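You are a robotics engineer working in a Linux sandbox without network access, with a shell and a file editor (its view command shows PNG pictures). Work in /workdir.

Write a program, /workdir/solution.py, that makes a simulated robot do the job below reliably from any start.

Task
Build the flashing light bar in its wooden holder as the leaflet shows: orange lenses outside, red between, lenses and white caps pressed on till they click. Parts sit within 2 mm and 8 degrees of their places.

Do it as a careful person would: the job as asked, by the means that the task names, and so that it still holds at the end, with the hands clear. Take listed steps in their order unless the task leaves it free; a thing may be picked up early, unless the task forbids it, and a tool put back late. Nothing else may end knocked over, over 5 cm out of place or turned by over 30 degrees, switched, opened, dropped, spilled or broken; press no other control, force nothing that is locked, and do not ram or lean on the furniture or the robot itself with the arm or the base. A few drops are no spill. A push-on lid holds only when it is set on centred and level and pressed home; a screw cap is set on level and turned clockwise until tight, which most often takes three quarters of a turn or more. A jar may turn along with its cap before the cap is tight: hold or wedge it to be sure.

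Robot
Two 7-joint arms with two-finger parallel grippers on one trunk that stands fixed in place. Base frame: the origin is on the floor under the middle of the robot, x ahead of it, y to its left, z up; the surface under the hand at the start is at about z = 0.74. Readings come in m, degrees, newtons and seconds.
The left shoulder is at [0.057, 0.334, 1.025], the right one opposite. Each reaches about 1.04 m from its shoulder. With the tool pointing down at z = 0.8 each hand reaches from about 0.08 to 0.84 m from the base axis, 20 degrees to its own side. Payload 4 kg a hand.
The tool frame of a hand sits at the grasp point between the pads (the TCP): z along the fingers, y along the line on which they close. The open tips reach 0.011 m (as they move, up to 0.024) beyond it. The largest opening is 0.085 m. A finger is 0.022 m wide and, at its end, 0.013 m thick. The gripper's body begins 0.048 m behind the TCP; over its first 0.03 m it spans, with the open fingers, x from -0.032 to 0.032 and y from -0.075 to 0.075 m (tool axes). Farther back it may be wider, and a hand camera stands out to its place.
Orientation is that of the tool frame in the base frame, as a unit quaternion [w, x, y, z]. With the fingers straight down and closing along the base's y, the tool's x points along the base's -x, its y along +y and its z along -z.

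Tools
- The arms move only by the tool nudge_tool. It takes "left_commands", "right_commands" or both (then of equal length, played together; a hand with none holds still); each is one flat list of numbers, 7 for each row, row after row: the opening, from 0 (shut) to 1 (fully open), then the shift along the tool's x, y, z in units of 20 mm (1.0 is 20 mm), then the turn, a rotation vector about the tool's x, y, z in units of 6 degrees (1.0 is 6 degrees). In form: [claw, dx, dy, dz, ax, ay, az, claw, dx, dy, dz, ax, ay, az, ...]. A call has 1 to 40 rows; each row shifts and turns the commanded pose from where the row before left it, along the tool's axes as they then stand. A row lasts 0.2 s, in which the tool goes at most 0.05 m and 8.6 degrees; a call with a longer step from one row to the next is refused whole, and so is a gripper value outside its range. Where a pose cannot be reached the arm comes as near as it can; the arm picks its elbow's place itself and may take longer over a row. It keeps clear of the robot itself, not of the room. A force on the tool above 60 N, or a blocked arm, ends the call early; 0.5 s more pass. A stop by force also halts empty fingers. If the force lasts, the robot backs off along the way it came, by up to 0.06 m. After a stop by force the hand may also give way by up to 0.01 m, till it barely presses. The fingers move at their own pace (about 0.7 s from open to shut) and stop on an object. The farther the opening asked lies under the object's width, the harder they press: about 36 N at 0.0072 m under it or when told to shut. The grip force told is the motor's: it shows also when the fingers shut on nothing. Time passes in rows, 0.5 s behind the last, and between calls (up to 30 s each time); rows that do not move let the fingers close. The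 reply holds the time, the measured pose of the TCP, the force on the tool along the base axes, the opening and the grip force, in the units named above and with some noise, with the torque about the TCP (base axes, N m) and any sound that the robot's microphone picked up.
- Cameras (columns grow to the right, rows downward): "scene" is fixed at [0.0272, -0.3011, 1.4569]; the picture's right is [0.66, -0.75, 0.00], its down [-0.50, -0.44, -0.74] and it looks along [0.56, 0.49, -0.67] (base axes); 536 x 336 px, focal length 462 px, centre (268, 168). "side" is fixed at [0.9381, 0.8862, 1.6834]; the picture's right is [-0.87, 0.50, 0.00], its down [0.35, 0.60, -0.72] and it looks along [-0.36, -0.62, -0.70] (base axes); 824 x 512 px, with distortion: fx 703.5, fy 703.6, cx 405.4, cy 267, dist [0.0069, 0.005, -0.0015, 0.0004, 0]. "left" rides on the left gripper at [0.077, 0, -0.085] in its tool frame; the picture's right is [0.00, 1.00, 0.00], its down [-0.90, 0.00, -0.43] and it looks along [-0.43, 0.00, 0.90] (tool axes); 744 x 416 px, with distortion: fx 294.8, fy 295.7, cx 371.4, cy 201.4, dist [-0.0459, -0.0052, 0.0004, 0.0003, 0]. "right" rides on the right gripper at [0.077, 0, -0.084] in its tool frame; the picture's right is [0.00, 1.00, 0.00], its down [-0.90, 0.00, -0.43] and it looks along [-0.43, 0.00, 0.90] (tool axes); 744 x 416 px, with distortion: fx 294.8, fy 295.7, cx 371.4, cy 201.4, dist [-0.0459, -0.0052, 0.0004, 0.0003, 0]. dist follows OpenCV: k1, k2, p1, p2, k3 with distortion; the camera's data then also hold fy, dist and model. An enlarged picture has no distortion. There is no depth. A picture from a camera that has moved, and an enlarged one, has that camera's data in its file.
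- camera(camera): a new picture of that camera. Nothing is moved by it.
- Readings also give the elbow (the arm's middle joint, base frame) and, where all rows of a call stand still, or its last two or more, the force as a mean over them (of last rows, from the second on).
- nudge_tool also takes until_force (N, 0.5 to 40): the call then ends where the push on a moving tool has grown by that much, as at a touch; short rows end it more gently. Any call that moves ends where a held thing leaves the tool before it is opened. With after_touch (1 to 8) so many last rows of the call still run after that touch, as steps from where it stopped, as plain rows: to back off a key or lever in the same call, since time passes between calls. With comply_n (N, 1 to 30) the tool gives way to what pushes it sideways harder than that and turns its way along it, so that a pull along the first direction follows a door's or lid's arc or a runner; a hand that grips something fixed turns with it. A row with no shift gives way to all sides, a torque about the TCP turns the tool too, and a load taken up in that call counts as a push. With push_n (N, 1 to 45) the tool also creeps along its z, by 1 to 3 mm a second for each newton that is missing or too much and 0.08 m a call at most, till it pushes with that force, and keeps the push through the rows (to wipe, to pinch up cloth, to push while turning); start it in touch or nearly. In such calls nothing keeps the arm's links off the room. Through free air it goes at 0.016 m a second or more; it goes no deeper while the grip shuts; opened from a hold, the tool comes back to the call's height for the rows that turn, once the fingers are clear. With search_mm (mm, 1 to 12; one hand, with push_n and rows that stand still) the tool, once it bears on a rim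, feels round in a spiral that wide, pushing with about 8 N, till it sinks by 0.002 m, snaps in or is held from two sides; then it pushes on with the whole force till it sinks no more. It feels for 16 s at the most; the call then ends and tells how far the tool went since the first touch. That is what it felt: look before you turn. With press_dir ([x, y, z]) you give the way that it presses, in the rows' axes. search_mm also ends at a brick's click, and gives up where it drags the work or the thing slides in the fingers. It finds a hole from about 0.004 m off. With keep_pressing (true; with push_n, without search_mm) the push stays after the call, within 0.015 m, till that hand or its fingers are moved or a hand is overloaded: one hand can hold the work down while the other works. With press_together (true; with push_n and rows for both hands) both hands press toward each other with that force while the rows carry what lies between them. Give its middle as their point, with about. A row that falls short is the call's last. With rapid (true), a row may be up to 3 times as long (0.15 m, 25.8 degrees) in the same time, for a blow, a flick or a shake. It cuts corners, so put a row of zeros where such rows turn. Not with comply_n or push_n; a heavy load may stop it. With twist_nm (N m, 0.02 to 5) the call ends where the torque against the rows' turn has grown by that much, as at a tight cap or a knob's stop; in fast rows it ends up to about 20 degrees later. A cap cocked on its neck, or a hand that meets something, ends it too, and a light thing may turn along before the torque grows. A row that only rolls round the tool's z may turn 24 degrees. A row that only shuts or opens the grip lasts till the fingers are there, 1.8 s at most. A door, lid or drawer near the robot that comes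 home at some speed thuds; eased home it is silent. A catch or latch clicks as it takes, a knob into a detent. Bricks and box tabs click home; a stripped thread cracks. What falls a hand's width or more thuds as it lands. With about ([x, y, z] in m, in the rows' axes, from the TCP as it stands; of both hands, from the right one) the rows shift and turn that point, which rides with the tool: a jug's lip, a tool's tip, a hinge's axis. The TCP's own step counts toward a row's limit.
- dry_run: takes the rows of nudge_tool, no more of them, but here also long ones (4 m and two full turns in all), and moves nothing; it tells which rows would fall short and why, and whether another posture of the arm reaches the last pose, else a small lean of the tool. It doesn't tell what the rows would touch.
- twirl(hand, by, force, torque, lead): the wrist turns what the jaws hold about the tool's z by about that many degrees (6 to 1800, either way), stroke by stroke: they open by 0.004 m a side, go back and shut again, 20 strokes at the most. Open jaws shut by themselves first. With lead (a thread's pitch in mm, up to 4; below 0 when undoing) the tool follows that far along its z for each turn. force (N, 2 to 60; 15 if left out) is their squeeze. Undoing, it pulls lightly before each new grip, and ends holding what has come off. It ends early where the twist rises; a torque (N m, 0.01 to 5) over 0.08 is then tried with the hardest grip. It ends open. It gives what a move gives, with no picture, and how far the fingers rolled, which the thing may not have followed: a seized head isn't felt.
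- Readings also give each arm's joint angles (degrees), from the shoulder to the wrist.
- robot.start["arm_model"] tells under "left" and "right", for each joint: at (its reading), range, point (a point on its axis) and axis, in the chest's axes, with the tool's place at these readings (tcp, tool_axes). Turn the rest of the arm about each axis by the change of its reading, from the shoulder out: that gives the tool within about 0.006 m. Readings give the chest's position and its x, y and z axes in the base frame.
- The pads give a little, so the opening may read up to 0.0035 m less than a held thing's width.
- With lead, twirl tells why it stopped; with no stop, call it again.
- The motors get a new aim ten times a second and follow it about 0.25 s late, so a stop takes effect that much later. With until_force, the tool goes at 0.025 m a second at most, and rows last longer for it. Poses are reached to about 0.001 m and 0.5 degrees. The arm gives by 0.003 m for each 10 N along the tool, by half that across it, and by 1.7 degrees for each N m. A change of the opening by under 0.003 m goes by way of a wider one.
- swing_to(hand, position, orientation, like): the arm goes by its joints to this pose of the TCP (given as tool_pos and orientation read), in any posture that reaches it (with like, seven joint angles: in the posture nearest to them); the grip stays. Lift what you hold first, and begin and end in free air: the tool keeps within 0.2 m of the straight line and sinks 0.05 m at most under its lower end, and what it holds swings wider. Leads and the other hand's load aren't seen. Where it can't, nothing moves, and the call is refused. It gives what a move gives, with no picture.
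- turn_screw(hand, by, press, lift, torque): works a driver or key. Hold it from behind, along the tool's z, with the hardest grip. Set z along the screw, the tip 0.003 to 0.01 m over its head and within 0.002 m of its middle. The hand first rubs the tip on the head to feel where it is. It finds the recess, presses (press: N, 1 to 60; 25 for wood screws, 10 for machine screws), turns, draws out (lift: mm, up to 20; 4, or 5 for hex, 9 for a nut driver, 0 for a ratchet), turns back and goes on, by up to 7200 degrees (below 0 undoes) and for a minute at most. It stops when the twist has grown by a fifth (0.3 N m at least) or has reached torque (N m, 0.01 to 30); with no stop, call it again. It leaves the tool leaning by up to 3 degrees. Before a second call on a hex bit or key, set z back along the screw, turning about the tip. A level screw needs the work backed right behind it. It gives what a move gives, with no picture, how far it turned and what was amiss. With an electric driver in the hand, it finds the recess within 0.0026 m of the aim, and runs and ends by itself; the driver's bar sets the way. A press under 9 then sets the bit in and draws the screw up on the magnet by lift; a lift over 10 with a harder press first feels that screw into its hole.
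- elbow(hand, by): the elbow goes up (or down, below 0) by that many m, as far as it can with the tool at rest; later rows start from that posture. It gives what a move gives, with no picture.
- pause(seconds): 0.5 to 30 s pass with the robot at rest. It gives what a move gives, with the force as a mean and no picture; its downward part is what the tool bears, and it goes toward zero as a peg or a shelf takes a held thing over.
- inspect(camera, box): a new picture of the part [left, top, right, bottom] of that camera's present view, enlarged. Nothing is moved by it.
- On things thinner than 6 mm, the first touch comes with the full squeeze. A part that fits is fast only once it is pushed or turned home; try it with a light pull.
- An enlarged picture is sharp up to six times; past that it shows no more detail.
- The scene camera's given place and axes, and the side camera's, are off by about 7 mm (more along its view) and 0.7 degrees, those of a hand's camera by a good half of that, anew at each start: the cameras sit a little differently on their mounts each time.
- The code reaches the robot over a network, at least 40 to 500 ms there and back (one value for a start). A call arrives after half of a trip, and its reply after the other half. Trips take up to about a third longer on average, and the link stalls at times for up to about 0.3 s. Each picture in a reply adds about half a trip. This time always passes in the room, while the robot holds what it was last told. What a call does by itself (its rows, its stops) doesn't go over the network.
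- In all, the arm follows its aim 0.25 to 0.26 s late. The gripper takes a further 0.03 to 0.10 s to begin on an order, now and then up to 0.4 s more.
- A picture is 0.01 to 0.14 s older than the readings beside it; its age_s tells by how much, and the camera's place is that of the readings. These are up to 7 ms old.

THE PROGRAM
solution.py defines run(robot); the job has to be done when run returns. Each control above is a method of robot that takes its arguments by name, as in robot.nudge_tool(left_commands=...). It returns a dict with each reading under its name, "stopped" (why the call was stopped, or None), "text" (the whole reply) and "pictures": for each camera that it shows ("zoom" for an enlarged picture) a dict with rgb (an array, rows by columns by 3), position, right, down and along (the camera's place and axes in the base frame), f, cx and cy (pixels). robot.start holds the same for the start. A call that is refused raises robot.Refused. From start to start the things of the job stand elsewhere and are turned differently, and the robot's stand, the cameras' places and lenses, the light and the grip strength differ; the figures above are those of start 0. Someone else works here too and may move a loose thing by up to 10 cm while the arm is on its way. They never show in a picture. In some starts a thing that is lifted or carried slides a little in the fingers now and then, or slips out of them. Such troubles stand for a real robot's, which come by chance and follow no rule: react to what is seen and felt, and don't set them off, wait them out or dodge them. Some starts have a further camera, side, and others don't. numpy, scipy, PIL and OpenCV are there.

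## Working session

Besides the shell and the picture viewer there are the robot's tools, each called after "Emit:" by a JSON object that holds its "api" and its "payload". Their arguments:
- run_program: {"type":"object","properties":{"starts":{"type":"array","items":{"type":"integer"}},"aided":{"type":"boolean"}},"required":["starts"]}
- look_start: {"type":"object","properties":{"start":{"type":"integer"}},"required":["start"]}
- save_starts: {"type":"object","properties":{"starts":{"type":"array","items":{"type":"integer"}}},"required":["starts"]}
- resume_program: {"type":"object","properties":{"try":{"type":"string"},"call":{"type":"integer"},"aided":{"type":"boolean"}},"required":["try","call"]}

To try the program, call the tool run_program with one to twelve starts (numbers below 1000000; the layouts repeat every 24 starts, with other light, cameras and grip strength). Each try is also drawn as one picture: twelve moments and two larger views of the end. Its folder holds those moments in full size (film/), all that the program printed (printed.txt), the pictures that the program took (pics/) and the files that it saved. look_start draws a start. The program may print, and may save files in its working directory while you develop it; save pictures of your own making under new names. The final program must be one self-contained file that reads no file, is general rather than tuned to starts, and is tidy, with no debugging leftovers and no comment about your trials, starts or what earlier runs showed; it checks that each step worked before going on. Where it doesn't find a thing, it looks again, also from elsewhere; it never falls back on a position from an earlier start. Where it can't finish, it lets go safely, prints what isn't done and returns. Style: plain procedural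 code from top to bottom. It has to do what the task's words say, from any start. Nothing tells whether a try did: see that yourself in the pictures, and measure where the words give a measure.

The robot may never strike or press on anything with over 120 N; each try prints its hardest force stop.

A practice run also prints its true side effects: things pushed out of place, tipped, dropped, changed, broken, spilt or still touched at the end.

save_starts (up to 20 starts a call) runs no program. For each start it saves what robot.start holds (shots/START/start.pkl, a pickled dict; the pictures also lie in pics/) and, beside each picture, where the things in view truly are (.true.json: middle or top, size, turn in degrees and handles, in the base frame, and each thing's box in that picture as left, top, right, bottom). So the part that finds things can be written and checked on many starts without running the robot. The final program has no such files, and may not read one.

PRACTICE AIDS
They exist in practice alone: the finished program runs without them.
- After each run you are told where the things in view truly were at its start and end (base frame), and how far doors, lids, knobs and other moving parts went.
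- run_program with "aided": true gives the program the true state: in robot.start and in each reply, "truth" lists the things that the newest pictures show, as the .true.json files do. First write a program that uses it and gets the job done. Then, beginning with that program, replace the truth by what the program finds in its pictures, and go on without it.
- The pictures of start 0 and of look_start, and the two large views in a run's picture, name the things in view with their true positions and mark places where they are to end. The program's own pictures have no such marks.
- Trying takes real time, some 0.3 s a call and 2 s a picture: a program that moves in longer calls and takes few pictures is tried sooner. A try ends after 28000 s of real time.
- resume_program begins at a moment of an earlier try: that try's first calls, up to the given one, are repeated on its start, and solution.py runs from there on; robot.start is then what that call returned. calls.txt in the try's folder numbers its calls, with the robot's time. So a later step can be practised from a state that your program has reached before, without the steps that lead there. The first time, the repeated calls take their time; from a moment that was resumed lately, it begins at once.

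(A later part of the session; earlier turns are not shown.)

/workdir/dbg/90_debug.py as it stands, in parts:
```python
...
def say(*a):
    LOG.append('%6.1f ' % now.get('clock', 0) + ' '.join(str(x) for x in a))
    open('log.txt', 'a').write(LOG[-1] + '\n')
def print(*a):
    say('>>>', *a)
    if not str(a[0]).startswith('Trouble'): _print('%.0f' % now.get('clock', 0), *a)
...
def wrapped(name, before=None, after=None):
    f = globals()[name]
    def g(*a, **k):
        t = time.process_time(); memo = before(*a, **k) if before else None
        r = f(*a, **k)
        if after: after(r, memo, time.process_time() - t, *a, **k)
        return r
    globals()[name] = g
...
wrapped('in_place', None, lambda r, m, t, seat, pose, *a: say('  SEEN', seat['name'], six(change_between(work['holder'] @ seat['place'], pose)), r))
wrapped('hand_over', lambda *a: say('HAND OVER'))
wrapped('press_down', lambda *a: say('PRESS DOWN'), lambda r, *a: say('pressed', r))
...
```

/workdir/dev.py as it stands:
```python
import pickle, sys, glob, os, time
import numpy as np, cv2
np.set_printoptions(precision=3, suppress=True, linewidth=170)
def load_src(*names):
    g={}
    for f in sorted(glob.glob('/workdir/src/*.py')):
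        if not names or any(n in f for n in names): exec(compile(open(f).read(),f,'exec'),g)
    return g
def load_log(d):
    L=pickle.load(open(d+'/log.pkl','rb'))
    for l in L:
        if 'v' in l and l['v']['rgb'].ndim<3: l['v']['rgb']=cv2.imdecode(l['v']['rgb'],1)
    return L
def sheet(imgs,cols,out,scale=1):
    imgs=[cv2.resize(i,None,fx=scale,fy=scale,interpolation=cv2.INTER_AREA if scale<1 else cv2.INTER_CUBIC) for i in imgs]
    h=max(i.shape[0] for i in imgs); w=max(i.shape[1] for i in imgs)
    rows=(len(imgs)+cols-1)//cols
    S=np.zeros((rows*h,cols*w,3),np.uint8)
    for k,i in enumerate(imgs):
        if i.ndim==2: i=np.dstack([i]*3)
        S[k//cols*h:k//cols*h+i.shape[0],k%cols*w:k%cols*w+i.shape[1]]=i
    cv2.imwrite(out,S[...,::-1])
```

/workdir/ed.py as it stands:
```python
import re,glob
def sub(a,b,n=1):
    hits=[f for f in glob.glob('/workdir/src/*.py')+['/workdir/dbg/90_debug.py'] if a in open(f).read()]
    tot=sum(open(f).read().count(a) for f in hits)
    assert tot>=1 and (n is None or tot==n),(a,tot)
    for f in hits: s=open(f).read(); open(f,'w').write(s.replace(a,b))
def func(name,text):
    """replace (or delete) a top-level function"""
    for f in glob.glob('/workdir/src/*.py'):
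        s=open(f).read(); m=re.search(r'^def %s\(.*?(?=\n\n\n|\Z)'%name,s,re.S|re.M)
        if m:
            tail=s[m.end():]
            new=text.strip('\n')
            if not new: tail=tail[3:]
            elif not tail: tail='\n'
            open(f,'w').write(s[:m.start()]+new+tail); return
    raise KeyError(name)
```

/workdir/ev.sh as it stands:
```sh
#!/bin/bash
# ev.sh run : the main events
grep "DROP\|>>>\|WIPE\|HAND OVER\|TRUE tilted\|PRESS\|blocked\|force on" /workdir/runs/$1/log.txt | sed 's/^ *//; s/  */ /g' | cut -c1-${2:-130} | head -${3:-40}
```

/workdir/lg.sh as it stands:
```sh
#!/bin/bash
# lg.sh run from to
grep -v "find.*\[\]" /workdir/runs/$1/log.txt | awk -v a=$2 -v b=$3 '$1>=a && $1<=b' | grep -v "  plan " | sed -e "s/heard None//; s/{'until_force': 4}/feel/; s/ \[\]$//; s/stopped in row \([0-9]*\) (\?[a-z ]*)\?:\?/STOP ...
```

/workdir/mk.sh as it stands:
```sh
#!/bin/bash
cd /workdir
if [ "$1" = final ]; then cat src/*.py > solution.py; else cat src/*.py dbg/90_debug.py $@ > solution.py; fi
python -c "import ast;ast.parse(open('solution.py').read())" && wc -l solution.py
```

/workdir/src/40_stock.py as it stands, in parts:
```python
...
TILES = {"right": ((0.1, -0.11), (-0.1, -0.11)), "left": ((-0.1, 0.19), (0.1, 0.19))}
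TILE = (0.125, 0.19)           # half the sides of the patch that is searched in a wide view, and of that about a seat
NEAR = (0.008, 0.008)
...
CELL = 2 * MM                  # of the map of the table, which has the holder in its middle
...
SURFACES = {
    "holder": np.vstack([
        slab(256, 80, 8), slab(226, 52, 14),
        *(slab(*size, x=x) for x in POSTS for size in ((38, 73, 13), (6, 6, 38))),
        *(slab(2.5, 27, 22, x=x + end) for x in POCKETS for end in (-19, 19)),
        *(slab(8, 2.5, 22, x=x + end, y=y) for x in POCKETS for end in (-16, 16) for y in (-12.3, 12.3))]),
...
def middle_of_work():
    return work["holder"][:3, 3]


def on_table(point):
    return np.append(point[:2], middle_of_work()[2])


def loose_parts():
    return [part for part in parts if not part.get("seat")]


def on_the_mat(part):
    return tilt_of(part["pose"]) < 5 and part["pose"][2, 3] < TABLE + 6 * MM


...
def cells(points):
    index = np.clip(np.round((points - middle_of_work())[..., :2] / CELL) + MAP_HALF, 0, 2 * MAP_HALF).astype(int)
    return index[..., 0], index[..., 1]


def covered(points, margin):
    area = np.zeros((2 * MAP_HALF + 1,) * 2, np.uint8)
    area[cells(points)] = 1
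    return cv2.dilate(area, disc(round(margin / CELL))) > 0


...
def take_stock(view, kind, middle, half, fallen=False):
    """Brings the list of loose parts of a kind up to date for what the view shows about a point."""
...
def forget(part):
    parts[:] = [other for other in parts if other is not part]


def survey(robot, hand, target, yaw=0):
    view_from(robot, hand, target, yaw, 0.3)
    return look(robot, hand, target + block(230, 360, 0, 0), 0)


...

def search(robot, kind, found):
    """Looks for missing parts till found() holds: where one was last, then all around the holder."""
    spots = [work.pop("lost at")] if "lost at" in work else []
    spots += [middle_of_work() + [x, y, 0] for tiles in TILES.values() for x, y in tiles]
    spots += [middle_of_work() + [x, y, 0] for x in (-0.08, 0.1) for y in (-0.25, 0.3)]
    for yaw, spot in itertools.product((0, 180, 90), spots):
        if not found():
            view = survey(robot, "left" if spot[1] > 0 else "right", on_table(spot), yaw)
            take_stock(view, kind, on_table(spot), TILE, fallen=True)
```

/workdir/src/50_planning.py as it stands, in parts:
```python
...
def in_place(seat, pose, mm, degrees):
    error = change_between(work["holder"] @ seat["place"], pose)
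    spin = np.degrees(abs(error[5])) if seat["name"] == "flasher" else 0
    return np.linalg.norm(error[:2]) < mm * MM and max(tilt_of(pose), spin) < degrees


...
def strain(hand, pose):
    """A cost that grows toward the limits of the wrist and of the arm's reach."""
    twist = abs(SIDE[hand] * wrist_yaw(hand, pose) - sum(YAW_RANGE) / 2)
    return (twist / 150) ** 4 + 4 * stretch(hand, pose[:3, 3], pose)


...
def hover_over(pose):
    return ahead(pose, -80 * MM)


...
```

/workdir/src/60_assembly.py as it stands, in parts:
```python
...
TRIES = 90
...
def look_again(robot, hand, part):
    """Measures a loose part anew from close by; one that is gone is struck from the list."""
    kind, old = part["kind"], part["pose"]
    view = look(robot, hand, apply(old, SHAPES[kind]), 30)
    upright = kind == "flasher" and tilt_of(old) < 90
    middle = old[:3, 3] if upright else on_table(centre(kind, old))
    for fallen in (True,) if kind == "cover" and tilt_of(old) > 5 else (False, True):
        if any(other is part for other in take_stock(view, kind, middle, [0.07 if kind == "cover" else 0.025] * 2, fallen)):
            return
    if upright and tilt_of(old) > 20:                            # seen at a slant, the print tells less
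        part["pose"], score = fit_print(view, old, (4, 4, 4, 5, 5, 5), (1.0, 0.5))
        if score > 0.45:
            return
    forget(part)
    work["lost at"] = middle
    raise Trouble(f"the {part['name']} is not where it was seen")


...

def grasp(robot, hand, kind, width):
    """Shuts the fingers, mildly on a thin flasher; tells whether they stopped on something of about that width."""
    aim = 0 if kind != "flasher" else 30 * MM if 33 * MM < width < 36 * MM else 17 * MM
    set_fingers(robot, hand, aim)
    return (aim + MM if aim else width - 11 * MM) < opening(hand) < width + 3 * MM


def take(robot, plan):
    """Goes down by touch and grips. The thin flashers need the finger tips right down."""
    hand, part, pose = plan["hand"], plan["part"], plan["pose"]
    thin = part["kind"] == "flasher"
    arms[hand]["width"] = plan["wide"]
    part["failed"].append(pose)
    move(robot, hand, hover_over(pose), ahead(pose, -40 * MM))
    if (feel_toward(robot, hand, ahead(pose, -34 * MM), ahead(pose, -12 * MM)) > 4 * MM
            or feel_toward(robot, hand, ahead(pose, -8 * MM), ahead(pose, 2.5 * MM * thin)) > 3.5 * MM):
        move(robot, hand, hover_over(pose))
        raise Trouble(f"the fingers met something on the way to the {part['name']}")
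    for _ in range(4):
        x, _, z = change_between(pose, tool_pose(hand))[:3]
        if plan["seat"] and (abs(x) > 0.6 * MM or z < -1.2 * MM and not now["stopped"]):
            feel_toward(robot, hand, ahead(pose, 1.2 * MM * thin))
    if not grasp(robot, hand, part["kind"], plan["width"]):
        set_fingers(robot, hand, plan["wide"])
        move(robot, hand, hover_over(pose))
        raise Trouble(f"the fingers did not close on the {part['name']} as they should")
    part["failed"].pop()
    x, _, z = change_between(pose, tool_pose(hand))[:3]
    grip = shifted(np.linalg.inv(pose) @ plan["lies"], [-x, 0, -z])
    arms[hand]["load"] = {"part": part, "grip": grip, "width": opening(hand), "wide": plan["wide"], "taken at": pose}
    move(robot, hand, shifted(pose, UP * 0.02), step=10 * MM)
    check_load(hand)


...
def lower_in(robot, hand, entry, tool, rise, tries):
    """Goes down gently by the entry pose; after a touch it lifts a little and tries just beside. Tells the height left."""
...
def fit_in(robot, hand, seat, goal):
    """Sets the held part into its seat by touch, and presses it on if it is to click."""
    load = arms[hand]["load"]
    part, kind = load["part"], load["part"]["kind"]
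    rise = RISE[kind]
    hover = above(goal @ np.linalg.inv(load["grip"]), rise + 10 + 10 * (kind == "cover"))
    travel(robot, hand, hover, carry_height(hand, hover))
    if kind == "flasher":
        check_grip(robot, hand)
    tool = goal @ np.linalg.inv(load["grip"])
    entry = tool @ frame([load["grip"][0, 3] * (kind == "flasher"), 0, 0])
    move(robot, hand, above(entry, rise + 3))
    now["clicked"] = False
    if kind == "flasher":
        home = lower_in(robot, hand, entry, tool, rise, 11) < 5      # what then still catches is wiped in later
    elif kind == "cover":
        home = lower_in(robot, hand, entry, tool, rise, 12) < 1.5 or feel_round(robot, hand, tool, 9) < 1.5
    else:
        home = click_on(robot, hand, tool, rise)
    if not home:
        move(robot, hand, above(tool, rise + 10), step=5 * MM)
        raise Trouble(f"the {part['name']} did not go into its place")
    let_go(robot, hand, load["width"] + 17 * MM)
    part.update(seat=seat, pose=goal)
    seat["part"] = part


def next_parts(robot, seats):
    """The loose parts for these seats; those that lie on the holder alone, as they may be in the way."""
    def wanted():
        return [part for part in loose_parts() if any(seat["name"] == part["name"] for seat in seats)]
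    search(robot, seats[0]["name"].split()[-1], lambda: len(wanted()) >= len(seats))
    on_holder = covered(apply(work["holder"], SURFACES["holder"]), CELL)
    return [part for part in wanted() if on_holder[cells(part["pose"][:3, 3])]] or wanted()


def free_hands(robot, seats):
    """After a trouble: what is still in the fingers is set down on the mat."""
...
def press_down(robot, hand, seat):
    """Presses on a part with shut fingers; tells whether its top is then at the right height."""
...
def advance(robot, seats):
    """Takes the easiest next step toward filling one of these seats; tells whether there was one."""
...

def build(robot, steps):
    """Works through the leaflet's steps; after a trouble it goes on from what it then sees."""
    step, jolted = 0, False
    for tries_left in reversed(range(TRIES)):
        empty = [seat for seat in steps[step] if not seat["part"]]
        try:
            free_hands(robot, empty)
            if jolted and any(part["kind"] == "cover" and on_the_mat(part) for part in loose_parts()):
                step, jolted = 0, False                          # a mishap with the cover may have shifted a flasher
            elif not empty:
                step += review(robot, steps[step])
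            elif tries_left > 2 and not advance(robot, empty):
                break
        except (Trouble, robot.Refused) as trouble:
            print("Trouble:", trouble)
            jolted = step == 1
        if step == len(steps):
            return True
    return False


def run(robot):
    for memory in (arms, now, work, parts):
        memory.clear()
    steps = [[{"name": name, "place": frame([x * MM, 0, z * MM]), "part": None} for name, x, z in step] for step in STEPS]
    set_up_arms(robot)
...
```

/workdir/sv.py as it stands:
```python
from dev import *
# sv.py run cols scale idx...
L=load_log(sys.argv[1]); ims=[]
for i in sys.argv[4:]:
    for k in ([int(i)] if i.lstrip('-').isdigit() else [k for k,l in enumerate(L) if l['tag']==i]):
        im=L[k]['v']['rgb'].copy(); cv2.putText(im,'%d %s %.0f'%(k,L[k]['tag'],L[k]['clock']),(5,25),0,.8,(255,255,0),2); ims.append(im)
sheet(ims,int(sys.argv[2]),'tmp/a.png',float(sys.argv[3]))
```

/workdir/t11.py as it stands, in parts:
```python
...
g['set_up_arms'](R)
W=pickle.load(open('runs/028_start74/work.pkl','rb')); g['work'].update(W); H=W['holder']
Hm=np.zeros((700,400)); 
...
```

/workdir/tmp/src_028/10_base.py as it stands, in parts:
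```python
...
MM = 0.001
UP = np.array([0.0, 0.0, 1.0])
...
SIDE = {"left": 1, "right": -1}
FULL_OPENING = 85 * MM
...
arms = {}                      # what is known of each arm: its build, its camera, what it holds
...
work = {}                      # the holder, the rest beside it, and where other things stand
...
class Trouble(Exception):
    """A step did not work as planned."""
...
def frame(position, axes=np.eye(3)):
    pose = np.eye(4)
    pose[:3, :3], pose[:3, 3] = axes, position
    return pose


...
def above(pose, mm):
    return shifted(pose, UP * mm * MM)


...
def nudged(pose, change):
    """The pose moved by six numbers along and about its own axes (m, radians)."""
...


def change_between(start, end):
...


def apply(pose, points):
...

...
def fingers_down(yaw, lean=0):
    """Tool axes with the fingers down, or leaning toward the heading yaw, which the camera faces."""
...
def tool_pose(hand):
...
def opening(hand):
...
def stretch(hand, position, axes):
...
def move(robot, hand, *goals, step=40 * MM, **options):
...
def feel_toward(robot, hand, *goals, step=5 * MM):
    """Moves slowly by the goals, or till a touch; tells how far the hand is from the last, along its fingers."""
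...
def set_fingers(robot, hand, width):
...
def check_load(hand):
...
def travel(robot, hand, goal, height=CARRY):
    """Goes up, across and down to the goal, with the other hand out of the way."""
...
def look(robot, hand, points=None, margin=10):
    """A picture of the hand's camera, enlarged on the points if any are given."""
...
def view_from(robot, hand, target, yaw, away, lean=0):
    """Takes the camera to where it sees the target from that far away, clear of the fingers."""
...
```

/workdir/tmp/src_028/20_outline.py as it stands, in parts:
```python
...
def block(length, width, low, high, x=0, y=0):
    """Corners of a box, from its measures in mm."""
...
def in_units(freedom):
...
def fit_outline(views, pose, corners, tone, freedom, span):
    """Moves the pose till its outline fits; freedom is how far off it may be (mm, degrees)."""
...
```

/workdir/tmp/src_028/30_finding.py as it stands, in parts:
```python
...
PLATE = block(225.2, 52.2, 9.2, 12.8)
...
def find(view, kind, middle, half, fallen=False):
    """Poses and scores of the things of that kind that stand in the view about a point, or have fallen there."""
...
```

```bash
cd /workdir; grep calibrate runs/029_start97/log.txt | cut -c1-110;  ./lg.sh 029_start97 385 430 130 | grep -v SEEN | head -50
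```

```text
  31.7 calibrate [-0.5 -2.4 6.0](-0.1 -0.0 -0.2) [674.3 -44.6 740.2] -89.94 score 0.93 t 0.4
  31.7 calibrate [-0.5 -2.4 6.0](-0.1 -0.0 -0.2) [674.3 -44.6 740.2] -89.94 score 0.93 t 0.5
  31.7 calibrate [-0.5 -2.4 6.0](-0.1 -0.0 -0.2) [674.3 -44.6 740.2] -89.94 score 0.93 t 0.5
  31.7 calibrate [-0.5 -2.4 6.0](-0.1 -0.0 -0.2) [674.3 -44.6 740.2] -89.94 score 0.93 t 0.5
  31.7 calibrate [-1.2 -2.3 6.5](-0.2 -0.0 -0.2) [675.2 -45.2 740.2] -89.97 score 0.92 t 0.4
  73.0 calibrate [2.0 2.6 6.9](0.4 -0.0 -0.2) [675.2 -46.2 740.2] -89.96 score 0.92 t 0.6
  73.0 calibrate [2.0 2.6 6.9](0.4 -0.0 -0.2) [675.2 -46.2 740.2] -89.96 score 0.92 t 0.6
  73.0 calibrate [2.0 2.6 6.9](0.4 -0.0 -0.2) [675.2 -46.2 740.2] -89.96 score 0.92 t 0.4
  73.0 calibrate [2.0 2.6 6.9](0.4 -0.0 -0.2) [675.2 -46.2 740.2] -89.96 score 0.92 t 0.4
  73.0 calibrate [3.0 2.5 7.0](0.5 -0.2 0.1) [675.1 -45.1 740.2] -90.25 score 0.92 t 0.4
388.0 look #24 look_again
388.0 find flasher ['[-37.6 218.8 -1.2] y-90 t1 q0.84'] t 1.1
388.0 TAKE flasher left
394.3 L feel miss [-0.0 -0.2 -0.2] F [0.0, -1.0, -0.7] w 29.9/0N 
396.1 L feel miss [0.5 -0.5 1.6] F [-0.3, 0.8, 2.2] w 29.9/0N 
397.3 L {} miss [-0.9 -0.2 0.5] F [0.0, 1.0, 4.8] w 20.8/10N 
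398.9 took w 20.8 grip [-0.7 -0.0 23.8]
398.9 FIT flasher -0.07200000000000001
398.9 carry 71 to [0.1 71.3 55.8] yaw 90 lean 0
401.6 look #25 check_grip
401.6 in hand [-0.8 -0.5 24.3] tilt 0.6 q 0.73
404.3 L {} miss [0.4 -0.3 1.8] F [0.2, -0.1, 2.6] w 20.8/9N 
406.0 L feel miss [0.7 0.5 14.8] F [-0.8, 0.3, 1.5] w 20.8/9N STOP4
406.0 part-goal [-0.5 0.8 12.8](0.2 0.0 -0.1)
408.4 L feel miss [-0.5 0.5 11.1] F [-0.5, 0.4, 0.0] w 20.8/9N STOP7
408.4 part-goal [-0.6 -0.6 9.1](-0.4 0.2 0.0)
410.4 L feel miss [0.5 1.1 11.1] F [0.1, 0.0, 0.3] w 20.8/9N STOP5
410.4 part-goal [-1.1 0.6 9.1](0.2 0.0 -0.1)
412.5 L feel miss [-0.7 0.3 11.0] F [-0.8, 0.0, 0.5] w 20.8/9N STOP6
412.5 part-goal [-0.3 -0.7 9.0](-0.0 -0.0 -0.1)
414.8 L feel miss [0.2 2.4 10.9] F [0.1, 0.3, -0.5] w 20.8/9N STOP6
414.8 part-goal [-2.4 0.3 8.9](0.2 0.0 -0.1)
416.8 L feel miss [0.8 0.5 10.9] F [0.1, -0.4, 0.6] w 20.8/9N STOP6
416.8 part-goal [-0.4 0.7 8.9](-0.2 -0.4 0.0)
419.1 L feel miss [-1.5 0.9 10.9] F [-0.5, -0.2, -0.2] w 20.8/9N STOP7
419.1 part-goal [-0.9 -1.4 8.9](0.2 0.0 -0.1)
421.4 L feel miss [1.6 2.4 10.5] F [0.5, 0.2, -0.5] w 20.8/9N STOP7
421.4 part-goal [-2.4 1.7 8.5](0.2 0.0 -0.1)
423.9 L feel miss [-0.1 -0.4 10.3] F [0.2, -0.4, 0.8] w 20.8/10N STOP8
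423.9 part-goal [0.3 -0.2 8.3](-0.4 0.2 0.4)
426.4 L feel miss [-0.3 2.1 10.3] F [0.3, 0.1, 0.2] w 20.8/9N STOP7
426.4 part-goal [-2.1 -0.2 8.3](0.2 0.0 -0.1)
428.2 L feel miss [0.5 0.4 10.3] F [-0.5, 0.0, 0.5] w 20.8/9N STOP5
428.2 part-goal [-0.4 0.5 8.3](-0.0 -0.0 -0.1)
429.6 >>> Trouble: the flasher did not go into its place
```

```bash
cd /workdir; cat > tp.py <<'E'
from dev import *
L=load_log('runs/'+sys.argv[1]); last=None
for k,l in enumerate(L):
    for t in l['truth'] or []:
        if 'plate' in t['name']:
            c=(tuple(t['centre']),t['yaw'],t['tilt'])
            if c!=last: print(k,'%.0f'%l['clock'],l['tag'],c,end='; '); last=c
E
python tp.py 029_start97 | cut -c1-1200; echo; echo; python tp.py 029_start98 | cut -c1-1200; echo; ./lg.sh 029_start98 484 514 130 | grep "part-goal\|hand"
```

```text
0 13 learn_holder ((0.675, -0.045, 0.763), -90.0, 0); 18 222 survey ((0.674, -0.045, 0.763), -90.0, 0); 19 258 look_again ((0.675, -0.045, 0.763), -90.0, 0); 22 331 look_again ((0.671, -0.043, 0.768), -94.0, 0); 25 402 check_grip ((0.673, -0.044, 0.768), -94.0, 0); 26 448 look_again ((0.676, -0.044, 0.768), -94.0, 0); 28 510 look_again ((0.677, -0.044, 0.768), -94.0, 0); 31 583 check_grip ((0.68, -0.044, 0.768), -95.0, 0); 32 629 look_again ((0.68, -0.046, 0.768), -95.0, 0); 36 753 look_again ((0.68, -0.045, 0.768), -95.0, 0); 38 817 look_again ((0.686, -0.045, 0.766), -91.0, 7); 41 902 check_grip ((0.688, -0.045, 0.766), -90.0, 7); 43 971 check_grip ((0.688, -0.046, 0.766), -90.0, 8); 44 1027 look_again ((0.688, -0.045, 0.766), -90.0, 8); 46 1081 survey ((0.69, -0.045, 0.767), -90.0, 8); 48 1121 look_again ((0.69, -0.046, 0.767), -91.0, 8); 49 1150 look_again ((0.681, -0.045, 0.766), -90.0, 6); 51 1189 look_again ((0.677, -0.045, 0.766), -89.0, 6); 54 1271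 look_again ((0.676, -0.045, 0.765), -90.0, 6); 57 1347 look_again ((0.675, -0.045, 0.765), -90.0, 6); 58 1372 survey ((0.675, -0.045, 0.765), -91.0, 5); 60 1413 look_again ((0.675, -0.045, 0.763), -90.0, 0); 63 1478 look_again (


0 19 learn_holder ((0.625, 0.105, 0.763), -90.0, 0); 17 196 look_again ((0.626, 0.105, 0.763), -90.0, 0); 24 350 look_again ((0.625, 0.105, 0.763), -90.0, 0); 30 487 check_grip ((0.626, 0.104, 0.763), -90.0, 0); 31 529 look_again ((0.625, 0.104, 0.763), -90.0, 0); 33 586 look_again ((0.626, 0.105, 0.763), -90.0, 0); 37 705 look_again ((0.625, 0.105, 0.763), -90.0, 0); 39 762 look_again ((0.626, 0.105, 0.763), -90.0, 0); 42 838 check_grip ((0.626, 0.104, 0.763), -90.0, 0); 43 884 look_again ((0.626, 0.105, 0.763), -90.0, 0); 53 1184 look_again ((0.625, 0.104, 0.763), -90.0, 0); 55 1245 look_again ((0.626, 0.105, 0.763), -90.0, 0); 57 1306 look_again ((0.625, 0.105, 0.763), -90.0, 0); 64 1515 check_grip ((0.626, 0.105, 0.763), -90.0, 0); 67 1623 look_again ((0.626, 0.104, 0.763), -90.0, 0); 69 1682 look_again ((0.626, 0.105, 0.763), -90.0, 0); 73 1802 look_again ((0.625, 0.105, 0.763), -90.0, 0); 78 1911 check_grip ((0.626, 0.105, 0.763), -90.0, 0); 87 2199 look_again ((0.626, 0.104, 0.763), -90.0, 0); 89 2260 look_again ((0.626, 0.105, 0.763), -90.0, 0); 94 2395 check_grip ((0.625, 0.105, 0.763), -90.0, 0); 95 2441 look_again ((0.626, 0.105, 0.763), -90.0, 0); 101 2625 look_again ((

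487.1 in hand [0.8 -0.3 23.7] tilt 0.6 q 0.73
491.2 part-goal [-0.3 0.9 9.4](0.1 -0.1 -0.1)
492.9 part-goal [-0.1 1.0 9.3](-0.6 0.4 -0.1)
494.6 part-goal [1.7 -0.0 9.2](0.4 -0.4 0.2)
496.2 part-goal [1.8 -1.4 9.4](-0.2 0.1 0.2)
498.4 part-goal [-0.8 0.4 7.8](0.1 0.1 -0.2)
500.6 part-goal [2.4 -0.1 7.7](0.0 0.2 -0.2)
503.2 part-goal [0.5 -0.3 6.0](0.0 0.2 0.3)
505.5 part-goal [0.5 1.4 6.2](-0.0 -0.5 0.3)
508.0 part-goal [2.1 -0.9 7.8](0.0 0.2 -0.1)
510.3 part-goal [-0.6 1.2 7.6](0.0 0.2 -0.1)
512.4 part-goal [2.5 -0.3 7.7](-0.1 0.1 -0.1)
```

```bash
cd /workdir; ./lg.sh 029_start98 344 435 150 | grep -v "SEEN\|part-goal\|feel" | head -30; ./lg.sh 029_start97 276 332 150 | grep -v "SEEN\|part-goal" | head -24; python sv.py runs/029_start98 2 .7 24 26 30 100
```

```text
344.6 DROP askew
344.6 >>> Trouble: the flasher slipped out of the fingers
349.6 look #24 look_again
349.6 find flasher ['[-5.1 -183.1 -1.4] y-151 t1 q0.87'] t 1.2
349.6 TAKE flasher left
359.8 L {} miss [-0.3 0.2 0.6] F [-0.6, 0.1, 2.0] w 20.8/20N 
360.9 took w 20.8 grip [0.2 0.0 24.4]
367.9 DROP askew
367.9 >>> Trouble: the flasher slipped out of the fingers
370.7 look #25 survey
370.7 find flasher ['[-8.2 28.4 21.8] y-143 t10 q0.85', '[0.5 71.7 12.9] y-90 t1 q0.85'] t 9.0
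389.7 look #26 look_again
389.7 find flasher ['[-9.5 27.6 18.7] y-143 t18 q0.81'] t 0.9
389.7 TAKE flasher left
398.8 L {} miss [0.6 0.3 0.6] F [-1.2, 0.3, 3.3] w 20.5/19N 
400.2 took w 20.5 grip [-0.8 -0.1 26.4]
400.2 carry 73 to [76.4 197.9 26.4] yaw 216 lean 17
420.0 look #27 look_again
420.0 find flasher ['[84.7 205.9 -1.1] y-145 t1 q0.87'] t 0.9
420.0 TAKE flasher left
428.8 L {} miss [0.3 0.1 0.5] F [1.6, -0.1, 2.8] w 20.8/20N 
431.0 took w 20.8 grip [0.6 0.0 23.3]
431.0 FIT flasher -0.024
431.0 carry 72 to [-0.1 24.6 55.3] yaw 90 lean 0
434.4 look #28 check_grip
434.4 in hand [1.2 -0.3 23.7] tilt 0.3 q 0.73
296.8 look #21 look_again
296.8 find flasher ['[2.9 75.9 14.8] y-152 t10 q0.85'] t 1.2
296.8 TAKE flasher left
307.6 L feel miss [-1.8 0.4 -1.4] F [-1.4, 0.8, 0.0] w 48.0/0N 
309.4 L feel miss [0.3 -0.2 1.0] F [-1.0, 0.9, 2.1] w 48.0/0N 
311.0 L {} miss [-0.9 -0.3 1.8] F [-2.0, 0.6, 5.3] w 35.1/24N 
312.4 took w 35.1 grip [-7.1 -0.4 22.0]
312.4 carry 71 to [30.5 192.3 24.9] yaw 27 lean 8
319.5 L feel miss [1.4 0.2 2.4] F [-1.2, 0.6, 2.5] w 35.1/23N 
331.3 look #22 look_again
331.3 find flasher ['[-21.1 177.8 -0.9] y-148 t0 q0.87'] t 1.1
331.3 TAKE flasher left
```

View /workdir/tmp/a.png

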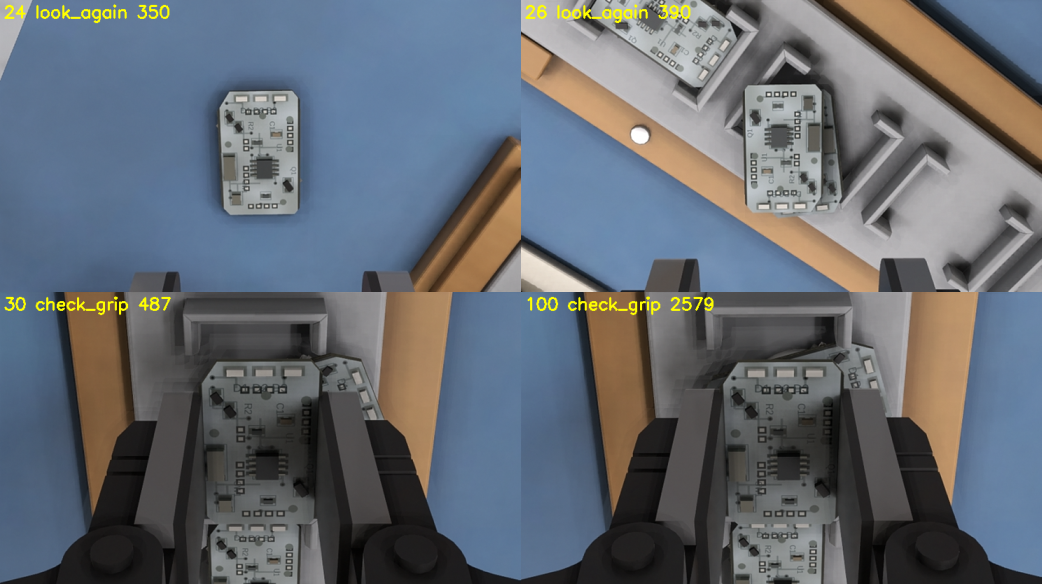

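```bash
cd /workdir; grep " plan \|find flasher\|TAKE\|DROP" runs/029_start98/log.txt | awk '$1>80 && $1<350' | sed 's/ t [0-9.]*//; s/  */ /g; s/flasher//' | cut -c1-100 | awk '!s[$1 $2 $3 $4 $5]++' | tail -42
```

```text
 190.2 plan  [55.8 158.6 0.0] left cost 5.0 yaw 166 lean 0 w 21.0/30.0 z 25.0 seat -0.07200000000000
 190.2 plan  [139.6 152.4 0.0] left cost 6.6 yaw 37 lean 0 w 21.0/30.0 z 25.0 seat -0.07200000000000
 190.2 plan  [107.4 203.1 0.0] left cost 5.2 yaw 155 lean 0 w 21.0/30.0 z 25.0 seat -0.0720000000000
 196.3 find  ['[55.0 158.6 -1.7] y-14 t1 q0.84']
 196.3 plan  [55.7 158.4 0.0] left cost 4.0 yaw 166 lean 0 w 21.0/30.0 z 25.0 seat -0.07200000000000
 196.3 TAKE  left
 210.8 plan  [-36.2 260.0 0.0] left cost 5.2 yaw 4 lean 0 w 21.0/30.0 z 25.0 seat -0.072000000000000
 210.8 plan  [55.7 158.4 0.0] left cost 7.1 yaw -14 lean 0 w 21.0/30.0 z 25.0 seat -0.07200000000000
 210.8 plan  [139.6 152.4 0.0] left cost 6.6 yaw 37 lean 0 w 21.0/30.0 z 25.0 seat -0.07200000000000
 210.8 plan  [107.4 203.1 0.0] left cost 5.2 yaw 155 lean 0 w 21.0/30.0 z 25.0 seat -0.0720000000000
 219.0 find  ['[-35.7 260.2 -1.5] y-176 t1 q0.87']
 219.0 plan  [-36.3 260.2 0.0] left cost 4.2 yaw 4 lean 0 w 21.0/30.0 z 25.0 seat -0.072000000000000
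 219.0 TAKE  left
 236.0 DROP askew
 239.0 find  ['[-2.7 70.4 16.3] y-152 t10 q0.86', '[41.7 244.8 0.7] y-13 t0 q0.78', '[109.3 202.4 -1
 239.0 plan  [-2.7 70.4 16.3] left cost 24.9 yaw 88 lean 0 w 40.0/49.0 z 37.1 seat None
 258.6 find  ['[-2.4 70.3 15.4] y-152 t10 q0.82']
 258.6 plan  [-2.4 70.3 15.4] left cost 25.6 yaw 88 lean 0 w 40.0/49.0 z 37.1 seat None
 258.6 TAKE  left
 273.7 plan  [-6.0 -182.0 0.0] left cost 5.5 yaw 29 lean 0 w 21.0/30.0 z 25.0 seat -0.07200000000000
 284.6 plan  [55.7 158.4 0.0] left cost 7.1 yaw -14 lean 0 w 21.0/30.0 z 25.0 seat -0.07200000000000
 284.6 plan  [139.6 152.4 0.0] left cost 6.6 yaw 37 lean 0 w 21.0/30.0 z 25.0 seat -0.07200000000000
 284.6 plan  [107.4 203.1 0.0] left cost 5.2 yaw 155 lean 0 w 21.0/30.0 z 25.0 seat -0.0720000000000
 284.6 plan  [-6.6 -182.6 0.0] left cost 5.5 yaw 29 lean 0 w 21.0/30.0 z 25.0 seat -0.07200000000000
 284.6 plan  [42.0 245.2 0.0] left cost 5.0 yaw 167 lean 0 w 21.0/30.0 z 25.0 seat -0.07200000000000
 293.0 find  ['[40.7 245.9 -2.3] y-13 t2 q0.85']
 293.0 plan  [41.7 245.6 0.0] left cost 4.0 yaw 167 lean 0 w 21.0/30.0 z 25.0 seat -0.07200000000000
 293.0 TAKE  left
 318.7 plan  [55.7 158.4 0.0] left cost 7.2 yaw -14 lean 0 w 21.0/30.0 z 25.0 seat -0.024
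 318.7 plan  [139.6 152.4 0.0] left cost 6.7 yaw 37 lean 0 w 21.0/30.0 z 25.0 seat -0.024
 318.7 plan  [107.4 203.1 0.0] left cost 5.2 yaw 155 lean 0 w 21.0/30.0 z 25.0 seat -0.024
 318.7 plan  [-6.6 -182.6 0.0] left cost 5.5 yaw 29 lean 0 w 21.0/30.0 z 25.0 seat -0.024
 325.3 find  ['[107.8 201.9 -0.9] y-27 t0 q0.84']
 325.3 plan  [108.1 201.8 0.0] left cost 4.2 yaw 153 lean 0 w 21.0/30.0 z 25.0 seat -0.024
 325.3 TAKE  left
 344.6 DROP askew
 344.6 plan  [55.7 158.4 0.0] left cost 7.2 yaw -14 lean 0 w 21.0/30.0 z 25.0 seat -0.024
 344.6 plan  [139.6 152.4 0.0] left cost 6.7 yaw 37 lean 0 w 21.0/30.0 z 25.0 seat -0.024
 344.6 plan  [-6.6 -182.6 0.0] left cost 5.5 yaw 29 lean 0 w 21.0/30.0 z 25.0 seat -0.024
 349.6 find  ['[-5.1 -183.1 -1.4] y-151 t1 q0.87']
 349.6 plan  [-5.7 -183.4 0.0] left cost 4.5 yaw 29 lean 0 w 21.0/30.0 z 25.0 seat -0.024
 349.6 TAKE  left
```

```bash
cd /workdir; python - <<'E'
from ed import *
func('grasp','''
def grasp(robot, hand, kind, width):
    """Shuts the fingers, mildly on a thin flasher; tells whether they stopped on something of that width."""
    set_fingers(robot, hand, width - 4 * MM if kind == "flasher" else 0)
    return max(width - 11 * MM, arms[hand]["width"] + MM) < opening(hand) < width + 3 * MM
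''')
sub('''        move(robot, hand, hover_over(pose))
        raise Trouble(f"the fingers did not close''','''        move(robot, hand, hover_over(pose))
        look_again(robot, hand, part)
        raise Trouble(f"the fingers did not close''')
sub('''        move(robot, hand, hover_over(pose))
        raise Trouble(f"the fingers met''','''        move(robot, hand, hover_over(pose))
        look_again(robot, hand, part)
        raise Trouble(f"the fingers met''')
sub('work["lost at"]','work["look at"]',None)
func('search','''
def search(robot, kind, found):
    """Looks where something went amiss, and then all around the holder till found() holds."""
    amiss = [work.pop("look at")] if "look at" in work else []
    spots = [middle_of_work() + [x, y, 0] for tiles in TILES.values() for x, y in tiles]
    spots += [middle_of_work() + [x, y, 0] for x in (-0.08, 0.1) for y in (-0.25, 0.3)]
    for count, (yaw, spot) in enumerate(itertools.product((0, 180, 90), amiss + spots)):
        if count < len(amiss) or not found():
            view = survey(robot, "left" if spot[1] > 0 else "right", on_table(spot), yaw)
            take_stock(view, kind, on_table(spot), TILE, fallen=True)
''')
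sub('''        move(robot, hand, above(tool, rise + 10), step=5 * MM)
        raise''','''        move(robot, hand, above(tool, rise + 10), step=5 * MM)
        work["look at"] = goal[:3, 3]
        raise''')
func('review','''
def view_holder(robot, yaw):
    """A picture of the whole bar, and the hand that took it."""
    hand = min(SIDE, key=lambda hand: stretch(hand, middle_of_work(), fingers_down(0)))
    arms[hand]["width"] = FULL_OPENING
    view_from(robot, hand, middle_of_work() + UP * 0.02, yaw, 0.2, 14 * (yaw == 0))
    return look(robot, hand, apply(work["holder"], block(240, 70, 14, 44))), hand


def check_plate(robot):
    """The back plate lies loose and may have been lifted onto the holder's blocks; it is then set in again."""
    for yaw in (0, 180, 0):
        view, hand = view_holder(robot, yaw)
        pose, score = max((fit_outline([view], nudged(work["holder"], in_units((0, y, 0, 0, 0, spin))), PLATE, cool,
                                       (8, 8, 4, 8, 2, 4), 8) for y in (0, -10, 10) for spin in (0, -5, 5)),
                          key=lambda fit: fit[1])
        if score > 0.5 and np.linalg.norm(apply(pose, PLATE) - apply(work["holder"], PLATE), axis=1).max() < 4 * MM:
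            return True
        if score > 0.5:
            grip = min((frame(UP * 29.5 * MM, fingers_down(spin)) for spin in (0, 180)),
                       key=lambda grip: strain(hand, pose @ grip))
            home = work["holder"] @ grip
            arms[hand]["width"] = 66 * MM
            travel(robot, hand, above(pose @ grip, 20))
            feel_toward(robot, hand, pose @ grip)
            if grasp(robot, hand, "plate", 52 * MM):
                move(robot, hand, above(tool_pose(hand), 5), above(home, 9), step=3 * MM)
                lower_in(robot, hand, home, home, 6, 12)
            set_fingers(robot, hand, 66 * MM)
            move(robot, hand, above(home, 50), step=10 * MM)
            for part in on_holder(loose_parts()):
                forget(part)
            work["look at"] = middle_of_work()
    return False


def review(robot, seats):
    """Looks at a finished step, from two sides if need be. What is not seen or felt in place counts as loose."""
    doubts = [(seat, None) for seat in seats]
    for yaw in (0, 180):
        if doubts:
            view, hand = view_holder(robot, yaw)
            doubts = [(seat, next((pose for pose, _ in find(view, seat["part"]["kind"], seat["part"]["pose"][:3, 3], NEAR)), seen))
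                      for seat, seen in doubts]
            doubts = [(seat, seen) for seat, seen in doubts if seen is None or not in_place(seat, seen, 2.7, 4)]
    for seat, seen in doubts:
        part = seat["part"]
        if part["kind"] == "flasher" or not press_down(robot, hand, seat):
            seat["part"] = part["seat"] = None
            if seen is None:
                forget(part)
                work["look at"] = part["pose"][:3, 3]
            else:
                part["pose"] = seen
    for seat in seats:
        if not seat["part"]:
            raise Trouble(f"the {seat['name']} is not in its place")
''')
func('next_parts','''
def on_holder(some):
    area = covered(apply(work["holder"], SURFACES["holder"]), CELL)
    return [part for part in some if area[cells(part["pose"][:3, 3])]]


def next_parts(robot, seats):
    """The loose parts for these seats; those that lie on the holder alone, as they may be in the way."""
    def wanted():
        return [part for part in loose_parts() if any(seat["name"] == part["name"] for seat in seats)]
    search(robot, seats[0]["name"].split()[-1], lambda: len(wanted()) >= len(seats))
    return on_holder(wanted()) or wanted()
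''')
func('build','''
def build(robot, steps):
    """Works through the leaflet's steps; after a trouble it goes on from what it then sees."""
    step, jolted = 0, False
    for tries_left in reversed(range(TRIES)):
        empty = [seat for seat in steps[step] if not seat["part"]]
        try:
            free_hands(robot, empty)
            if jolted and not any(part["kind"] == "cover" for part in on_holder(parts)):
                step, jolted = 0, False                          # a mishap may have shifted the plate or a flasher
                if not check_plate(robot):
                    print("Trouble: the back plate does not lie in the holder")
                    break
            elif not empty:
                review(robot, steps[step])
                step += 1
            elif tries_left > 2 and not advance(robot, empty):
                break
        except (Trouble, robot.Refused) as trouble:
            print("Trouble:", trouble)
            jolted = step < 2
        if step == len(steps):
            return True
    return False
''')
E
cat > t12.py <<'E'
from dev import *
g=load_src(); globals().update({k:g[k] for k in 'frame turn UP MM apply nudged in_units PLATE cool fit_outline change_between'.split()})
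for d in sys.argv[1:]:
    L=load_log('runs/'+d); H=pickle.load(open('runs/'+d+'/work.pkl','rb'))['holder']
    for k,l in enumerate(L):
        if l['tag'] in('review','survey','view_holder') and k>12:
            px=g['project'](l['v'],apply(H,PLATE)); h,w=l['v']['rgb'].shape[:2]
            if not((px>0).all() and (px<[w,h]).all()): continue
            T=[t for t in l['truth'] or [] if 'plate' in t['name']]
            pose,score=max((fit_outline([l['v']],nudged(H,in_units((0,y,0,0,0,s))),PLATE,cool,(8,8,4,8,2,4),8) for y in (0,-10,10) for s in (0,-5,5)),key=lambda f:f[1])
            c=change_between(H,pose); print(d[-2:],k,l['tag'],(c[:3]*1000).round(1),np.degrees(c[3:]).round(1),'q%.2f'%score,'off %.1f'%(np.linalg.norm(apply(pose,PLATE)-apply(H,PLATE),axis=1).max()*1000),T and (T[0]['centre'],T[0]['yaw'],T[0]['tilt']))
E
python t12.py 029_start97 028_start76 028_start79 027_start73 | head -40
```

```text
97 15 survey [ 0.1 -1.1 -0.1] [-0.7 -0.5 -0.4] q0.96 off 2.0 ([0.675, -0.045, 0.763], -90.0, 0)
97 18 survey [ 0.3 -1.4 -0.3] [-0.8 -0.4 -0.3] q0.93 off 2.1 ([0.674, -0.045, 0.763], -90.0, 0)
97 46 survey [-0.2 17.6  3.4] [ 7.6 -0.5 -0.6] q0.55 off 18.4 ([0.69, -0.045, 0.767], -90.0, 8)
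97 55 survey [-0.3  2.7  2.9] [5.8 0.  0. ] q0.97 off 5.8 ([0.676, -0.045, 0.765], -90.0, 6)
97 58 survey [0.  1.7 2.6] [ 5.8  0.3 -0.4] q0.96 off 6.1 ([0.675, -0.045, 0.765], -91.0, 5)
97 65 survey [ 0.3 -0.8  0.2] [-0.9  0.1  0.1] q0.92 off 1.2 ([0.675, -0.046, 0.763], -90.0, 0)
97 94 survey [ 6.6 -7.9  8.7] [15.2  0.1  0.2] q0.20 off 20.8 []
97 97 survey [ 1.4  0.3 -3.1] [-2.6  2.7  1.2] q0.27 off 10.3 []
76 23 survey [-0.8 -0.8  0.8] [-0.5  0.1 -0.2] q0.93 off 1.6 ([0.624, 0.105, 0.763], -90.0, 0)
76 30 survey [ 0.  -0.3  1.2] [-0.8 -0.  -0.2] q0.96 off 1.7 ([0.624, 0.105, 0.763], -90.0, 0)
76 35 review [0.  0.5 1. ] [-0.4  0.1 -0.1] q0.97 off 1.7 ([0.626, 0.105, 0.763], -90.0, 0)
76 37 review [-0.6 -6.5 -8.9] [-25.8   0.1  -0.1] q0.47 off 21.9 ([0.626, 0.105, 0.763], -90.0, 0)
76 38 review [-3.8  2.3 20.9] [-0.8  0.2 -0.1] q0.84 off 22.2 ([0.626, 0.105, 0.763], -90.0, 0)
76 43 review [-4.9 -1.5  6.8] [ 1.   0.4 -0.1] q0.45 off 9.5 ([0.625, 0.104, 0.763], -90.0, 0)
76 48 review [-4.9 -4.7  5.1] [-10.    1.2   0.3] q0.47 off 13.1 ([0.625, 0.104, 0.763], -90.0, 0)
76 49 review [ 1.5  2.2 21.3] [-1.1 -1.5 -0. ] q0.82 off 25.0 ([0.625, 0.104, 0.763], -90.0, 0)
79 22 review [ 0.3 -0.9  0.1] [-0.5  0.2  0.1] q0.88 off 1.3 ([0.674, 0.105, 0.763], -90.0, 0)
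79 24 survey [-0.4 -1.3  0.2] [-1.1  0.4  0.1] q0.89 off 2.0 ([0.674, 0.105, 0.763], -90.0, 0)
79 26 review [ 0.2 -0.8 -0. ] [-0.5  0.3  0.1] q0.88 off 1.2 ([0.674, 0.105, 0.763], -90.0, 0)
79 28 review [-5.7 -1.7  4.4] [0.2 0.8 0.2] q0.45 off 8.7 ([0.675, 0.105, 0.763], -90.0, 0)
79 29 review [ 0.1  0.6 17.7] [-8.1  0.9 -0.2] q0.84 off 23.3 ([0.675, 0.105, 0.763], -90.0, 0)
79 33 review [-4.7 -1.2  6.7] [1.5 0.4 0.1] q0.45 off 9.6 ([0.676, 0.104, 0.763], -90.0, 0)
79 35 survey [ 1.2 -1.5 24.3] [13.2 -0.7  0. ] q0.82 off 31.8 ([0.676, 0.104, 0.763], -90.0, 0)
79 41 review [-5.3 -3.9  5.2] [-7.   0.9  0.4] q0.50 off 11.8 ([0.676, 0.105, 0.763], -90.0, 0)
73 15 survey [-0.1  0.7  0.1] [-0.4 -0.4  0. ] q0.95 off 1.3 ([0.675, -0.045, 0.763], -90.0, 0)
73 27 survey [ 0.7 -1.1 -0.7] [-1.2  0.4  0. ] q0.94 off 2.5 ([0.674, -0.045, 0.763], -90.0, 0)
73 31 review [ 0.2 -1.3 -0.2] [-1.   0.  -0.1] q0.88 off 1.5 ([0.674, -0.045, 0.763], -90.0, 0)
73 34 survey [ 0.  -0.7 15.5] [-2.7  0.4  0.5] q0.92 off 17.6 ([0.675, -0.045, 0.763], -90.0, 0)
73 38 survey [ 2.2 -1.2  2.4] [-5.9 -0.6 -0.1] q0.72 off 6.5 ([0.675, -0.044, 0.763], -90.0, 0)
73 47 survey [-0.5  2.4  2.2] [ 3.5 -0.1  0.1] q0.52 off 4.4 ([0.675, -0.044, 0.763], -90.0, 0)
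```

```bash
cd /workdir; python - <<'E'
from ed import *
sub('if jolted and not any(part["kind"] == "cover" for part in on_holder(parts)):','if jolted and any(part["kind"] == "cover" and on_the_mat(part) for part in loose_parts()):')
sub('for yaw in (0, 180, 0):','for yaw in (0, 180, 0, 180):')
sub("wrapped('hand_over'","wrapped('check_plate', lambda *a: say('PLATE CHECK'), lambda r, *a: say('  plate', r))\nwrapped('hand_over'")
E
cat > dbg/x6.py <<'E'

rng = np.random.default_rng(int(time.time() * 1000) % 100000)
DONE = []
_fit6 = fit_in
def fit_in(robot, hand, seat, goal):
    load = arms[hand]['load']
    if load['part']['kind'] != 'flasher' or DONE.count(seat['place'][0, 3]) >= 1:
        _fit6(robot, hand, seat, goal)
        if 'plate' not in DONE and len(DONE) >= 2:
            DONE.append('plate')
            grip = min((frame(UP * 29.5 * MM, fingers_down(spin)) for spin in (0, 180)), key=lambda grip: strain(hand, work['holder'] @ grip))
            home = work['holder'] @ grip; arms[hand]['width'] = .066
            travel(robot, hand, above(home, 20)); feel_toward(robot, hand, home); set_fingers(robot, hand, 0)
            bad = nudged(work['holder'], in_units((rng.uniform(-4, 4), rng.uniform(-8, 8), 6.5, 0, 0, rng.uniform(-4, 4)))) @ grip
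            move(robot, hand, above(home, 8), above(bad, 2), bad, step=3 * MM); set_fingers(robot, hand, .066); move(robot, hand, above(bad, 50))
            say('DROP plate')
        return
    DONE.append(seat['place'][0, 3])
    bad = above(nudged(goal, in_units((rng.uniform(-8, 8), rng.uniform(-12, 12), 0, 0, 0, rng.choice([-1, 1]) * rng.uniform(25, 65)))), 14) @ np.linalg.inv(load['grip'])
    travel(robot, hand, bad)
    w = arms[hand]['width']; set_fingers(robot, hand, .035); move(robot, hand, above(bad, 30)); set_fingers(robot, hand, w)
    say('DROP askew'); check_load(hand)
STEPS = STEPS[:1]
TRIES = 36
E
sed -i 's/HAND OVER\\|/HAND OVER\\|  plate \\|/' ev.sh; ./mk.sh dbg/x6.py
```

```text
1631 solution.py
```

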